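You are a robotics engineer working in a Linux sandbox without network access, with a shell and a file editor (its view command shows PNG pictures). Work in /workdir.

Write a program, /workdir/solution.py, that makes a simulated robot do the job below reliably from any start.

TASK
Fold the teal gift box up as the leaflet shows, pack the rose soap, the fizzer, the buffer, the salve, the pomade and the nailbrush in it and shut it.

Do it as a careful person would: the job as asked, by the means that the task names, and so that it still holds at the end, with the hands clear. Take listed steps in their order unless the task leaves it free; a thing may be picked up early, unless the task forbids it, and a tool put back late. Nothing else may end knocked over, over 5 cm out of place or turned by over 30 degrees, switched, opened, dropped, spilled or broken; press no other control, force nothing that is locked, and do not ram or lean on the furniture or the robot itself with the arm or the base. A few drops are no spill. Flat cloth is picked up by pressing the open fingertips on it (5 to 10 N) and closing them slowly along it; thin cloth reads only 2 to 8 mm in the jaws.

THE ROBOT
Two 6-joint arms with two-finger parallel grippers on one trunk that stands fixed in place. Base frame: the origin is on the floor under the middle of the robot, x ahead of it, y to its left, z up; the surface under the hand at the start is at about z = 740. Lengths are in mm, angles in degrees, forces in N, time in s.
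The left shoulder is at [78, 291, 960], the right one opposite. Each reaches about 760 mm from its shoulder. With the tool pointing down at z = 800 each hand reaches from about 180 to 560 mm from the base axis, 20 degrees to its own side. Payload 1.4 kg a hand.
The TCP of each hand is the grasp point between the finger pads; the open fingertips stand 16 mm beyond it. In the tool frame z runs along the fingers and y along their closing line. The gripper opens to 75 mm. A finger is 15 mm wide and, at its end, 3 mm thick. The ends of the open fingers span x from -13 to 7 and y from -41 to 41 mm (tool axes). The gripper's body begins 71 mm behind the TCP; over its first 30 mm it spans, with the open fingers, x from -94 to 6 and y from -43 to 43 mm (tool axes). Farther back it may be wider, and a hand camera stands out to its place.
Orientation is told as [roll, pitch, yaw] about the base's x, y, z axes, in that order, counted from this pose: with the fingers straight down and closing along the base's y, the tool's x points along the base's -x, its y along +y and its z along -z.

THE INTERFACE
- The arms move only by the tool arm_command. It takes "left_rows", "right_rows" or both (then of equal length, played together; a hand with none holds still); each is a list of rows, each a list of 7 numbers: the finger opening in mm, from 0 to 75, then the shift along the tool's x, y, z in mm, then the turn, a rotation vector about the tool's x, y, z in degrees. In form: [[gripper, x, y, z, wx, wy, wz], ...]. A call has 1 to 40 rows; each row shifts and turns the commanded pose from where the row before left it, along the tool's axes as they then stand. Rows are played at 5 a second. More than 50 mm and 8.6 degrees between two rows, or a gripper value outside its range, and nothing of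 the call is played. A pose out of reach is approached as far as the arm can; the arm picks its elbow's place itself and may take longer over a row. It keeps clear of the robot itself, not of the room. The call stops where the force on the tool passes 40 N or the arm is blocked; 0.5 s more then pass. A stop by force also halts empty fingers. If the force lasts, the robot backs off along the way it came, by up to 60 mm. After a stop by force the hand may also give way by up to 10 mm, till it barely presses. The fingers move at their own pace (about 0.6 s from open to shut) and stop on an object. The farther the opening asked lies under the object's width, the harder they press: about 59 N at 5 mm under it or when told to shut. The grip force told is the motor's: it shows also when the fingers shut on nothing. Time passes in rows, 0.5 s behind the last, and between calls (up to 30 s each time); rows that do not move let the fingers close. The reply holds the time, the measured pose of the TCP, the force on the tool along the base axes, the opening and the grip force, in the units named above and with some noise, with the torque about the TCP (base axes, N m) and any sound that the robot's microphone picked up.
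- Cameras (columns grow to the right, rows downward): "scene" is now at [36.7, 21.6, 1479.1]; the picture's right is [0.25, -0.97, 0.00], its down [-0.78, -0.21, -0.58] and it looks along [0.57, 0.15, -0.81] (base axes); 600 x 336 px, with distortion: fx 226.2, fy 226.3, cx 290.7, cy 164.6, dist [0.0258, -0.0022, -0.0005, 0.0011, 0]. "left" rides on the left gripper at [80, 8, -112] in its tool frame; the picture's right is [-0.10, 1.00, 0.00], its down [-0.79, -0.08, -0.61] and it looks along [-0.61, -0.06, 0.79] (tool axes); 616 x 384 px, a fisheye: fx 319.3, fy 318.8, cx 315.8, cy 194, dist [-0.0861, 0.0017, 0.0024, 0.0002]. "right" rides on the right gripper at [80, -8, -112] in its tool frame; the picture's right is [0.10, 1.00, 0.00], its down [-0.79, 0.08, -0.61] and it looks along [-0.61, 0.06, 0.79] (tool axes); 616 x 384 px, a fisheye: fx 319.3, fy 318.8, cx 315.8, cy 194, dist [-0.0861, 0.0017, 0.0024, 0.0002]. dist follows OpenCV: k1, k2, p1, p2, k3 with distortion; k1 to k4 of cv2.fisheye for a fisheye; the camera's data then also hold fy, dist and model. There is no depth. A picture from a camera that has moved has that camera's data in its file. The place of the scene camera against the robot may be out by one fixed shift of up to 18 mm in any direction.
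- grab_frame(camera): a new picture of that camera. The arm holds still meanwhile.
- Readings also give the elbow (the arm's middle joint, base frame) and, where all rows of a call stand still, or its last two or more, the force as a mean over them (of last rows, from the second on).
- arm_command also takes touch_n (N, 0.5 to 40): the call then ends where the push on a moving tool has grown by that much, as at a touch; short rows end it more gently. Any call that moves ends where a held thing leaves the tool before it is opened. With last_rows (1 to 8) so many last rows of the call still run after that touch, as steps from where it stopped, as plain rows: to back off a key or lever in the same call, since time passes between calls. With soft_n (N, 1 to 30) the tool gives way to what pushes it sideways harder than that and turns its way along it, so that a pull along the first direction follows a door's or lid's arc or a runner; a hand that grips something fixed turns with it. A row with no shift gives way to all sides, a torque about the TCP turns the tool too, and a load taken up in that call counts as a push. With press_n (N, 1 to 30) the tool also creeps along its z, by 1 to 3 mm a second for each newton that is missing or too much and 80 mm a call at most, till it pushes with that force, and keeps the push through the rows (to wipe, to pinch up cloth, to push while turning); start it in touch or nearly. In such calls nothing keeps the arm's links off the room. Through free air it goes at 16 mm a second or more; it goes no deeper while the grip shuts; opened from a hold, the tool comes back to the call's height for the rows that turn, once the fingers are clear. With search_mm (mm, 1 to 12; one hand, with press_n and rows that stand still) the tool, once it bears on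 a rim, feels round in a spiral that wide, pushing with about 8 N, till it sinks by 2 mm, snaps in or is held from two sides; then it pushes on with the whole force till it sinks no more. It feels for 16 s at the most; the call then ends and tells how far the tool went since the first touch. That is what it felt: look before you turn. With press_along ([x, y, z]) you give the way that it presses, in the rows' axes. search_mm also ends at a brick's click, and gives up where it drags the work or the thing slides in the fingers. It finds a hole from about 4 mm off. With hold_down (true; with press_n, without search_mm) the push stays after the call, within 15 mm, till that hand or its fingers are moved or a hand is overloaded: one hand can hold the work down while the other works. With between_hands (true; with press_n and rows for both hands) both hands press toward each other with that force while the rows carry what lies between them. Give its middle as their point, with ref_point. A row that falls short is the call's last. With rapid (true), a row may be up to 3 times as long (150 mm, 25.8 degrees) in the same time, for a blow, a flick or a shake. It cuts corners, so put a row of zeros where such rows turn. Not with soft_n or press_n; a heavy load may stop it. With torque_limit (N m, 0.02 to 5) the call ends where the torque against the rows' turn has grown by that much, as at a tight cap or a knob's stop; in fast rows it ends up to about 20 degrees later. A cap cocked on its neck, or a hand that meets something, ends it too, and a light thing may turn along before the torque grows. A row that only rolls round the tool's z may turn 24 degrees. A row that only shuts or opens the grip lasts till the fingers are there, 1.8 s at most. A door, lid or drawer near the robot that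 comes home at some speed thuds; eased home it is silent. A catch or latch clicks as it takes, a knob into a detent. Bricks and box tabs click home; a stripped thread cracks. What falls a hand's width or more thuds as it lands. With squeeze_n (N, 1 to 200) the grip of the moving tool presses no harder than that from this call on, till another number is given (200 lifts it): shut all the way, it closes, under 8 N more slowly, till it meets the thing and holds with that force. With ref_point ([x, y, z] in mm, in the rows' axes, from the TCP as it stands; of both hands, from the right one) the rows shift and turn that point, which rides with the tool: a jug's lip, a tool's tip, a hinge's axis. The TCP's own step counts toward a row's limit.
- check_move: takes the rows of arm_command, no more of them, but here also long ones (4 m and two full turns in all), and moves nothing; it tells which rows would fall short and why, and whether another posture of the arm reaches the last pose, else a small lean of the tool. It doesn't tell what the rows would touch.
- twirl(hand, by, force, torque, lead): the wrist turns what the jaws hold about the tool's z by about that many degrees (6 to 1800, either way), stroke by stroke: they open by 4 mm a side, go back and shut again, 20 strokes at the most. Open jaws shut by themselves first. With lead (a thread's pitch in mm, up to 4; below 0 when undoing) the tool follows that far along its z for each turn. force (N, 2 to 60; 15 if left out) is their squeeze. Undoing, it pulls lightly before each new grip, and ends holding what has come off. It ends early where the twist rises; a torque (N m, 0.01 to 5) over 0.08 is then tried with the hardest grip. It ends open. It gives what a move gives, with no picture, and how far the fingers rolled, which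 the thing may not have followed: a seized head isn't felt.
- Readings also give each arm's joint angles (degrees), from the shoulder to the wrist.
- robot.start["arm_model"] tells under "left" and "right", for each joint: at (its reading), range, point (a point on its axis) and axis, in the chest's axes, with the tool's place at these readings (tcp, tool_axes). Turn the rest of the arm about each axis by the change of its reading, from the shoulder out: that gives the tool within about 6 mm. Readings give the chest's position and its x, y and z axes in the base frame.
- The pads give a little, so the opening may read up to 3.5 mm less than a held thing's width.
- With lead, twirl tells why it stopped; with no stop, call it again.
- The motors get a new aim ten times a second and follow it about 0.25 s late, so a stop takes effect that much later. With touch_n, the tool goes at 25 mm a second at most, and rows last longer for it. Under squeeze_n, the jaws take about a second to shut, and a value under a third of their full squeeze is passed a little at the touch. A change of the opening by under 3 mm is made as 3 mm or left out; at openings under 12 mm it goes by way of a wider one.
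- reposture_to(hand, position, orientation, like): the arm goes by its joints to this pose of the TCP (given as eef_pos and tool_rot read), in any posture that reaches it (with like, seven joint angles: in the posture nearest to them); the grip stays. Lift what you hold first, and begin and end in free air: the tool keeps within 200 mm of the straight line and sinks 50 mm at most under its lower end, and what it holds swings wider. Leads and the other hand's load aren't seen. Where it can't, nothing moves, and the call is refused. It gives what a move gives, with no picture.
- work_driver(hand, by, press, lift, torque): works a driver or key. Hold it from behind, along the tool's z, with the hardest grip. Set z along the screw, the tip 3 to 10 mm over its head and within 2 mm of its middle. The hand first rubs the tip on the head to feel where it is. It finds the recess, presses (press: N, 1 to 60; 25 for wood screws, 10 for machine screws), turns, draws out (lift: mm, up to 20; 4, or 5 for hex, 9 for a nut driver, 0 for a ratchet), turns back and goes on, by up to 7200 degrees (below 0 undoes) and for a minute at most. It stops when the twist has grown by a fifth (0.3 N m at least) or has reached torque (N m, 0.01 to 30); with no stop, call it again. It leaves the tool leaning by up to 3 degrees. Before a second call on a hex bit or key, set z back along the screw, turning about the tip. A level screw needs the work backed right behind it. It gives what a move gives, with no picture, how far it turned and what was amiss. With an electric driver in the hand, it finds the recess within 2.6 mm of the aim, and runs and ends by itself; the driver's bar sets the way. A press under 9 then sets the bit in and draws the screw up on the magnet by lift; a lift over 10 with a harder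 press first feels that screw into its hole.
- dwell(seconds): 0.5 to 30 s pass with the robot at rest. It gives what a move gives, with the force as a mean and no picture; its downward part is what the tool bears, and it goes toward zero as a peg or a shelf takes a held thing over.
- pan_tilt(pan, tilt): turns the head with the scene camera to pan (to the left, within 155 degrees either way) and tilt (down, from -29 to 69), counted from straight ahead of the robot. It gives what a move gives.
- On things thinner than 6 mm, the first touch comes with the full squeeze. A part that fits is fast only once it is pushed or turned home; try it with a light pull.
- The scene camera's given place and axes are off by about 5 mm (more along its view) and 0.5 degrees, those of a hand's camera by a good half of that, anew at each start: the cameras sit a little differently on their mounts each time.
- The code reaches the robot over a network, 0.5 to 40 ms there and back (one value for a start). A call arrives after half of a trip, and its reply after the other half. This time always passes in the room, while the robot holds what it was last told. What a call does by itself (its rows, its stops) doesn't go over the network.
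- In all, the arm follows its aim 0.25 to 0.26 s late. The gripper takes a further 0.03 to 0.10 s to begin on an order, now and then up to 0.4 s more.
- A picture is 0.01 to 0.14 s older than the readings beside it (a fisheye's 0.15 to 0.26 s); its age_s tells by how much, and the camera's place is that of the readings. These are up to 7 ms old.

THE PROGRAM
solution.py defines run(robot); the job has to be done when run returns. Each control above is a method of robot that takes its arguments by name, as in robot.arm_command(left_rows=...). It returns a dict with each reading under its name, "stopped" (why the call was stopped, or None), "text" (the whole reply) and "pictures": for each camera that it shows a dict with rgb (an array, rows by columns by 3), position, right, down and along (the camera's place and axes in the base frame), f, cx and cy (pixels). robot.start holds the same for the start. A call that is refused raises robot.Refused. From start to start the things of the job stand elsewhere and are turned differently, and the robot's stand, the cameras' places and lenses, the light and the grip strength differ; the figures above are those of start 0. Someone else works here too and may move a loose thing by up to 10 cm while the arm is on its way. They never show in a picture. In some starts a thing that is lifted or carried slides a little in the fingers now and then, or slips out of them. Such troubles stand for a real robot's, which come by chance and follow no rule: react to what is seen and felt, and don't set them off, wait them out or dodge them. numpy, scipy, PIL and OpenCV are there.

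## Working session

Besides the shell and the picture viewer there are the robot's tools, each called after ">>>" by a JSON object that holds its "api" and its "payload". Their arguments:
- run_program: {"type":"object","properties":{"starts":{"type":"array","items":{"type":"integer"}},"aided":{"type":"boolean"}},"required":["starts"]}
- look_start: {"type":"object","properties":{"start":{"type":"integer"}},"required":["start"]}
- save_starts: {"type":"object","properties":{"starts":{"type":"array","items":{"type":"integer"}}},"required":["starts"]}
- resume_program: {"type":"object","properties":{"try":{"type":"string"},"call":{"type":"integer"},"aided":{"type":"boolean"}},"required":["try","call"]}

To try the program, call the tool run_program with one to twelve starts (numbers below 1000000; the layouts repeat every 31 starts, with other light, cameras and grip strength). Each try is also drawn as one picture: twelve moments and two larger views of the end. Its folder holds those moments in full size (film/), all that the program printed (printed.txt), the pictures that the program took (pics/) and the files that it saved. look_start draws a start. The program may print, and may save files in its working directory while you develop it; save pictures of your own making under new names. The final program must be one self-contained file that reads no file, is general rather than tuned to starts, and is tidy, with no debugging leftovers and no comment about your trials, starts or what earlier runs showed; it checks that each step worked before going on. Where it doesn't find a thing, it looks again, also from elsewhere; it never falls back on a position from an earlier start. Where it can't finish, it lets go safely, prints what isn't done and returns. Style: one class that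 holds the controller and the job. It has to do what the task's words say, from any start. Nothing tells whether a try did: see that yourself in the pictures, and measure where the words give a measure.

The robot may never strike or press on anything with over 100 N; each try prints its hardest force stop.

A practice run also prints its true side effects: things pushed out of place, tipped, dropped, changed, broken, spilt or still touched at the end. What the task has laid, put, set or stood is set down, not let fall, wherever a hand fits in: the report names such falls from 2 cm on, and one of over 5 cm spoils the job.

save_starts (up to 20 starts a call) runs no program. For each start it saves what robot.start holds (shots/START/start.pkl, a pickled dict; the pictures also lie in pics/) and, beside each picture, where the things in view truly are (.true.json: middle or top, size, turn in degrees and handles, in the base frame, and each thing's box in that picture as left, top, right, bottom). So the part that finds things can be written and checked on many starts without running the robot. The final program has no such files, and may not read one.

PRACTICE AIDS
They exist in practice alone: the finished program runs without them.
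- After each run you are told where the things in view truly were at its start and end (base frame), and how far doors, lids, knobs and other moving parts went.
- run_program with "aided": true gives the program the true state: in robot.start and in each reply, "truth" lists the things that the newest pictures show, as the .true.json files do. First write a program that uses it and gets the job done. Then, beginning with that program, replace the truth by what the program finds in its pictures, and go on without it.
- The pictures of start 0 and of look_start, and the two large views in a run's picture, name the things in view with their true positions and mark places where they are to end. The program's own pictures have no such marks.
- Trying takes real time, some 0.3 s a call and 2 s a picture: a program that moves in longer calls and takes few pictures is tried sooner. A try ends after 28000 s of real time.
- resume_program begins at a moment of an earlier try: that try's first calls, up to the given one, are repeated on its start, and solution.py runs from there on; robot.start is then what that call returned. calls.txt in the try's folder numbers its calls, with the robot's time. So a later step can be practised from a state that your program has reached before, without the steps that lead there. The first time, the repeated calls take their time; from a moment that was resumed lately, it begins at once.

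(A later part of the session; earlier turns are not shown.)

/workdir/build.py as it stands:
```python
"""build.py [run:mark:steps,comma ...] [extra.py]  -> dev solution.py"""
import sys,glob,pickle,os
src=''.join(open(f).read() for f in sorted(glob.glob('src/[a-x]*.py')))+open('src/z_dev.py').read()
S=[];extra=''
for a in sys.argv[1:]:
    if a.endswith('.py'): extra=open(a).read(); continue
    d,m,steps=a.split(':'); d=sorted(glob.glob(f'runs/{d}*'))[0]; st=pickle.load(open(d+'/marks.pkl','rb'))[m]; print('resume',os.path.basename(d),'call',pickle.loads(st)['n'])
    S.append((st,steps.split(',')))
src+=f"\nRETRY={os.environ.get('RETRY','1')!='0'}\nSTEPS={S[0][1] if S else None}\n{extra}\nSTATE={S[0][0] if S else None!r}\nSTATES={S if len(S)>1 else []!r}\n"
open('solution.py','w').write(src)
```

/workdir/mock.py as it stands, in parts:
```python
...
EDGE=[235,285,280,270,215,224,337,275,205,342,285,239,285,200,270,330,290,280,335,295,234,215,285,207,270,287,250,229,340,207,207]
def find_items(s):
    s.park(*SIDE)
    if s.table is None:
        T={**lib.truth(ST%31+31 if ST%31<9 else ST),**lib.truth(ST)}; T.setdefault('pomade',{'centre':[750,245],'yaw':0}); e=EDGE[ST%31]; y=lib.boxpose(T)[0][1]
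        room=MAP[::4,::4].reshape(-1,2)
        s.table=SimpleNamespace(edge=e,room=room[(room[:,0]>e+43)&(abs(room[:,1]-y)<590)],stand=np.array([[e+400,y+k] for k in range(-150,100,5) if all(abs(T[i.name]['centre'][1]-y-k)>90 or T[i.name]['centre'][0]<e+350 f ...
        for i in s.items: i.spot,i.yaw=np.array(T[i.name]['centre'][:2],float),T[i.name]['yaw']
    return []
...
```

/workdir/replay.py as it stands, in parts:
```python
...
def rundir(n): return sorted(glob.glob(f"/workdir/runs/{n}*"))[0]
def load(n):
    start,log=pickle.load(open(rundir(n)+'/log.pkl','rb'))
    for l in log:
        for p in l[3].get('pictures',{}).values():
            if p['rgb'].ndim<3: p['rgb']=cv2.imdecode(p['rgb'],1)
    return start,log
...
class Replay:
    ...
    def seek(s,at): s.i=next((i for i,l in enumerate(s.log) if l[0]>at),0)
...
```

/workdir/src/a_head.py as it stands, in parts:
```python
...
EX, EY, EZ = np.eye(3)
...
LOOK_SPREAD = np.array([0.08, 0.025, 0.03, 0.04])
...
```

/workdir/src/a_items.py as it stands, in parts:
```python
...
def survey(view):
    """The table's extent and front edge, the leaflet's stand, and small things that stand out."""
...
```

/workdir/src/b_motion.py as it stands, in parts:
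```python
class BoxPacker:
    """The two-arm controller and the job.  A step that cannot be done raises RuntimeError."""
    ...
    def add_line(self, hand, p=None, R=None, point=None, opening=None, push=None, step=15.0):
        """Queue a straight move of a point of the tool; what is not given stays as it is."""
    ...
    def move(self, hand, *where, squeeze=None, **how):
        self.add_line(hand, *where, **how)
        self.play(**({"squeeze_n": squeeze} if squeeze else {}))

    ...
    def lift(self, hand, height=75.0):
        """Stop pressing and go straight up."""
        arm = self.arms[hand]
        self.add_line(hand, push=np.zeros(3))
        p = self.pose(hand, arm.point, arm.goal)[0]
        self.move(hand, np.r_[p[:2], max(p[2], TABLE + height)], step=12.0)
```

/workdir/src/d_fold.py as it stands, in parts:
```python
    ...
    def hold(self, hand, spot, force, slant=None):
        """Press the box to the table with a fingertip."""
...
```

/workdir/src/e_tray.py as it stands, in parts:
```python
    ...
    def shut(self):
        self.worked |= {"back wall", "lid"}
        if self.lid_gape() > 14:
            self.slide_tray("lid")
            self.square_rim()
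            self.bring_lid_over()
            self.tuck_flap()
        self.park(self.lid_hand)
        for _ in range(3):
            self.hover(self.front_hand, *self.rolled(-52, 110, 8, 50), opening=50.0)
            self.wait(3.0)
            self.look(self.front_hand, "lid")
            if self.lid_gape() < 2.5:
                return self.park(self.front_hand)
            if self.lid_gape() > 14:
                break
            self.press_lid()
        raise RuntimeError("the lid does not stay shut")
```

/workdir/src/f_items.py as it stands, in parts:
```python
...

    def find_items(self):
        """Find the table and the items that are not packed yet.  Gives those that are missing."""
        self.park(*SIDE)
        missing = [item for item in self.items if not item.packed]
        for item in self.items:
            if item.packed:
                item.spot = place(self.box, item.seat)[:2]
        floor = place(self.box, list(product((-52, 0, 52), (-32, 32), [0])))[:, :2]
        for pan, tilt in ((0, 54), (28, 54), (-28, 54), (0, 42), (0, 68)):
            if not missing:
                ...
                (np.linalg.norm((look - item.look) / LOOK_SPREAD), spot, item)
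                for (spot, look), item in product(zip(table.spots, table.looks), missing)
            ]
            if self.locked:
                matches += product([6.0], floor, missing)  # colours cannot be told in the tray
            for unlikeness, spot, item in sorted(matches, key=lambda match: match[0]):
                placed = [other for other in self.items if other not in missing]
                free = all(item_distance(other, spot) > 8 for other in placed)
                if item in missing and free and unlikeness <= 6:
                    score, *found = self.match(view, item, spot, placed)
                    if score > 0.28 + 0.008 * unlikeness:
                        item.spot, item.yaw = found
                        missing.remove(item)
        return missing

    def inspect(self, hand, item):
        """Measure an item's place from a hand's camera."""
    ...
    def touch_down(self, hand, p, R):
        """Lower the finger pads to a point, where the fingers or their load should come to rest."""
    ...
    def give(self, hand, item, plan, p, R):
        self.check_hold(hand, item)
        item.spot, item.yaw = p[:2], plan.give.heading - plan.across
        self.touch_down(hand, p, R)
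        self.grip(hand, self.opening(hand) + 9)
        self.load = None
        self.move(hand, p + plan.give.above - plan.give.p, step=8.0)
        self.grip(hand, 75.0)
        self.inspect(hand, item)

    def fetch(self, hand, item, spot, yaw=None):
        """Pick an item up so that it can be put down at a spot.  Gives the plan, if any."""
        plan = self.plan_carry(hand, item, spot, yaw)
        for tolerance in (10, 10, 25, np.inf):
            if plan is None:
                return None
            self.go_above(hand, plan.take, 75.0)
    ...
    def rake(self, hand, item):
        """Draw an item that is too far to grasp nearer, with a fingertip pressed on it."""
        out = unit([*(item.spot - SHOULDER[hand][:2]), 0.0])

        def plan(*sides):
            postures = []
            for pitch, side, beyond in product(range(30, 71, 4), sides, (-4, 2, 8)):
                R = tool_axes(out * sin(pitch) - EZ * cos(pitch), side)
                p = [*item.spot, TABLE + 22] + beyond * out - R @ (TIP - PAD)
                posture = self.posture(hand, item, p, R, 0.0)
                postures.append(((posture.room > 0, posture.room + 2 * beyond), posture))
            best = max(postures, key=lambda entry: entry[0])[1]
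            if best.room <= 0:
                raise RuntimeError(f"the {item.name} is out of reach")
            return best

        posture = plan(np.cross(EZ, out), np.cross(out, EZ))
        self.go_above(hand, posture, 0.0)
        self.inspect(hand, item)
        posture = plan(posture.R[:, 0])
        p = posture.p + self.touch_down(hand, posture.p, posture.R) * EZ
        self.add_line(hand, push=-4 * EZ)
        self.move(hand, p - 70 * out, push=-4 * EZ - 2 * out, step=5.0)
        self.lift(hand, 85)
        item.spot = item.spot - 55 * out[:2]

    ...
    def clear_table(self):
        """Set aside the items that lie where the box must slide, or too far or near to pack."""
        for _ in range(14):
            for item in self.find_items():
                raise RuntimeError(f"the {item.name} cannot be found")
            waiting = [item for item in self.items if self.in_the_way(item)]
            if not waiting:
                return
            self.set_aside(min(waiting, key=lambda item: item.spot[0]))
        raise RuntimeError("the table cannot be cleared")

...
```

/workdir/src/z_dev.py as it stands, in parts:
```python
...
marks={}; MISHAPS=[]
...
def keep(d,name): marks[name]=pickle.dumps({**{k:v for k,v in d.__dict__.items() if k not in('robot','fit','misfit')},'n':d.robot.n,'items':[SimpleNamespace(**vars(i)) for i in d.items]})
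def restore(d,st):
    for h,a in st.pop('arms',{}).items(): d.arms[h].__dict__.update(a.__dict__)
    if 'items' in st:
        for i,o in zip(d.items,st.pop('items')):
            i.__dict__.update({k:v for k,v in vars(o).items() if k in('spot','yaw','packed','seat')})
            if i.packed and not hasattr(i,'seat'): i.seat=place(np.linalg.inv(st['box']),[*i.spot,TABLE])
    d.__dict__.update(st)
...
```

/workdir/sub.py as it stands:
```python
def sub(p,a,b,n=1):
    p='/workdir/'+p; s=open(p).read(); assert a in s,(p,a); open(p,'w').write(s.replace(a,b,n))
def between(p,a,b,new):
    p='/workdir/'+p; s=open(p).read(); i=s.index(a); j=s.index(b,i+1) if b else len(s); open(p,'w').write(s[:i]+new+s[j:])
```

```bash
cd /workdir && cat > /tmp/ed1.py <<'EOF'
from sub import sub
f='src/f_items.py'
sub(f,'''        """Draw an item that is too far to grasp nearer, with a fingertip pressed on it."""
''','''        """Draw an item that is too far to grasp nearer, with a fingertip pressed on it.

        The strokes are short, so that a finger that slips does not leave the item's top.
        Pitched by about 48 degrees, the finger bears on its smooth outer corner.
        """
''')
sub(f,'''            for pitch, side, beyond in product(range(30, 71, 4), sides, (-4, 2, 8)):
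''','''            pitches = *range(30, 43, 4), *range(54, 71, 4)
            for pitch, side, beyond in product(pitches, sides, (-4, 2, 8)):
''')
sub(f,'''                posture = self.posture(hand, item, p, R, 0.0)
''','''                posture = self.posture(hand, item, p, R, 0.0)
                posture.end = p - (beyond + 14) * out
''')
sub(f,'''        self.inspect(hand, item)
        posture = plan(posture.R[:, 0])
        p = posture.p + self.touch_down(hand, posture.p, posture.R) * EZ
        self.add_line(hand, push=-4 * EZ)
        self.move(hand, p - 70 * out, push=-4 * EZ - 2 * out, step=5.0)
        self.lift(hand, 85)
        item.spot = item.spot - 55 * out[:2]
''','''        for _ in range(3):
            self.inspect(hand, item)
            posture = plan(posture.R[:, 0])
            height = self.touch_down(hand, posture.p, posture.R)
            self.add_line(hand, push=-7 * EZ)
            self.move(hand, posture.end + height * EZ, push=-7 * EZ - 2 * out, step=4.0)
            self.lift(hand, 85)
            item.spot = item.spot - 16 * out[:2]
''')
sub(f,'''    def find_items(self):
''','''    def find_items(self, tolerance=6.0):
''')
sub(f,'''free and unlikeness <= 6:''','''free and unlikeness <= tolerance:''')
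sub(f,'''            for item in self.find_items():
                raise''','''            for item in self.find_items() and self.find_items(16.0):  # one may show its underside
                raise''')
sub('src/z_dev.py','''    def find_items(s):
        keep(s,str(s.robot.n)); m=super().find_items()''','''    def find_items(s,*a):
        keep(s,str(s.robot.n)); m=super().find_items(*a)''')
sub('mock.py','def find_items(s):','def find_items(s,*a):')
EOF
PYTHONPATH=. python3 /tmp/ed1.py && python3 build.py && cat replay.py && cat > t28.py <<'EOF'
from replay import *
run_='092_start172'
r=Replay(run_); M=pickle.load(open(rundir(run_)+'/marks.pkl','rb')); d=BoxPacker(r); st=pickle.loads(M['232']); st.pop('n'); restore(d,st)
r.seek(233)
m0=BoxPacker.match
def match(s,view,item,spot,others):
    o=m0(s,view,item,spot,others)
    if item.name=='pomade':
        t=survey(view); i=np.linalg.norm(t.spots-spot,axis=1).argmin(); print(spot,o,t.looks[i].round(2).tolist(),np.linalg.norm((t.looks[i]-item.look)/LOOK_SPREAD))
    return o
BoxPacker.match=match
print([i.name for i in d.find_items(16.)],[(i.name,i.spot) for i in d.items])
EOF
python3 t28.py
```

```text
"""offline helpers on the real source: load(run) -> (start, log); Replay robot gives logged replies in order"""
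import glob,pickle,sys
exec(''.join(open(f).read() for f in sorted(glob.glob('/workdir/src/[a-z]*.py'))))
STATE=None;STEPS=None;RETRY=False
def rundir(n): return sorted(glob.glob(f"/workdir/runs/{n}*"))[0]
def load(n):
    start,log=pickle.load(open(rundir(n)+'/log.pkl','rb'))
    for l in log:
        for p in l[3].get('pictures',{}).values():
            if p['rgb'].ndim<3: p['rgb']=cv2.imdecode(p['rgb'],1)
    return start,log
def mark(n,m): return pickle.loads(pickle.load(open(rundir(n)+'/marks.pkl','rb'))[m])
class Replay:
    mock=True
    class Refused(Exception): pass
    def __init__(s,n,at=0):
        s.start,s.log=load(n); s.i=0; s.seek(at)
    def seek(s,at): s.i=next((i for i,l in enumerate(s.log) if l[0]>at),0)
    def __getattr__(s,k):
        def f(**a):
            j=next(i for i in range(s.i,len(s.log)) if s.log[i][1]=='grab_frame')
            if k=='grab_frame': s.i=j+1; return s.log[j][3]
            return s.log[j-1][3]
        return f
def view_at(d,r,call):
    r.seek(call-1); cam=r.log[r.i][2]['camera']; d.robot=r; return d.snap(cam)
def draw(view,box,angles,reach=3,sc=1.5):
    im=cv2.resize(np.uint8(view.rgb[...,::-1]),None,fx=sc,fy=sc,interpolation=cv2.INTER_CUBIC)
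    P,A,O,F=outline(view,panel_frames(box,angles))
    if len(P):
        px,found=find_edges(view,P,A,F,reach)
        for a,b,f,fr in zip(project(view,P),px,found,F):
            cv2.circle(im,tuple(np.int32(np.round((a+.5)*sc-.5))),1,((0,255,0) if fr else (255,255,0)) if f and np.linalg.norm(a-b)<1.5 else ((0,0,255) if fr else (255,0,255)),-1)
    return im[::-1,::-1].copy() if view.camera!='scene' else im
def tile(ims,cols,out='/workdir/v/a.png'):
    H=max(i.shape[0] for i in ims);W=max(i.shape[1] for i in ims); o=np.zeros((-(-len(ims)//cols)*H,cols*W,3),np.uint8)
    for k,i in enumerate(ims): o[k//cols*H:k//cols*H+i.shape[0],k%cols*W:k%cols*W+i.shape[1]]=i
    cv2.imwrite(out,o)
def state(spec):
    n,m=spec.split(':'); r=Replay(n); d=BoxPacker(r); st=mark(n,m); st.pop('n'); restore(d,st); return d
def gap_between(a,b): return (np.linalg.norm(a[:,None,:3]-b[:,:3],axis=2)-a[:,3:]-b[:,3]).min()
_sc=BoxPacker.scan_creases
def _scan(s,*a):
    s.fit=_sc(*a); return s.fit
BoxPacker.scan_creases=_scan
[453.5 546.7] (np.float32(-0.015377848), array([452.5, 509.7]), 0) [-0.009999999776482582, -0.019999999552965164, 0.03999999910593033, 0.07000000029802322] 8.146400993302175
[699.8 246.3] (np.float32(0.64204), array([698.8, 246.3]), 0) [-0.27000001072883606, -0.27000001072883606, -0.10000000149011612, 0.30000001192092896] 9.070151560816667
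[] [('rose soap', array([ 335.4, -326.4])), ('fizzer', array([ 447.2, -291.5])), ('salve', array([ 526.4, -301.8])), ('pomade', array([698.8, 246.3])), ('buffer', array([451.1, 382.7])), ('nailbrush', array([525. , 348.8]))]
```

```bash
cd /workdir && cat > /tmp/ed2.py <<'EOF'
from sub import sub
sub('src/f_items.py','Pitched by about 48 degrees, the finger bears on its smooth outer corner.','Pitched by 44 to 52 degrees, a fingertip has little hold.')
EOF
PYTHONPATH=. python3 /tmp/ed2.py; python3 build.py; (for l in 17 9 6; do echo $l $(N=0 W=5 python3 mock.py $l | grep -E "FAIL|calls|RAKE" | cut -c1-300); done) > /tmp/m1 & (for l in 27 25 12; do echo $l $(N=0 W=5 python3 mock.py $l | grep -E "FAIL|calls|RAKE" | cut -c1-300); done) > /tmp/m2; wait; cat /tmp/m1 /tmp/m2
```

```text
17 # RAKE pom z-4 z-4 z-4 z-4 p38 g0/42 f0# pom l [702 248] > [360 370] p38 r15/18 z-4 fold:far wall 3/q6, fold:near wall 3/q4, fold:inner wall 3/q4, fold:near wing 3/q4, fold:flap 3/q4, calls 652 time 1261 warnings 17
9 # RAKE pom z-4 z-4 z-4# RAKE pom z-4 z-4 z-4 z-4 p38 g0/42 f0# pom l [676 167] > [450 430] p38 r9/20 z-4 fold:far wall 2/q6, fold:near wall 3/q4, fold:near wing 4/q6, calls 703 time 1377 warnings 23
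6 # RAKE buf z-4 z-4 z-4 z-4 p38 g0/24 f0# buf l [660 397] > [410 440] p38 r20/20 z-4 slide_blank 4/q6, fold:far wall 1/q6, fold:near wall 3/q4, fold:near wing 3/q4, fold:flap 4/q4, calls 683 time 1341 warnings 21
27 # RAKE pom z-4 z-4 z-4 z-4 p38 g0/42 f0# pom l [654 91] > [360 370] p38 r20/20 z-4 fold:far wall 2/q6, fold:near wall 3/q4, fold:near wing 4/q4, fold:flap 4/q4, calls 620 time 1219 warnings 31
25 # RAKE nai z-4 z-4 z-4 z-4 p38 g0/60 f0# nai l [705 370] > [410 460] p38 X r15/20 z-4 fold:near wall 3/q4, fold:near wing 3/q4, fold:far wing 5/q6, fold:flap 3/q4, calls 647 time 1268 warnings 19
12 # RAKE fiz z-4 z-4 z-4 z-4 p32 g0/36 f0# fiz r [ 632 -422] > [ 530 -350] p32 r20/20 z-4 slide_blank 5/q6, fold:far wall 1/q6, fold:near wall 3/q4, calls 651 time 1259 warnings 18
```

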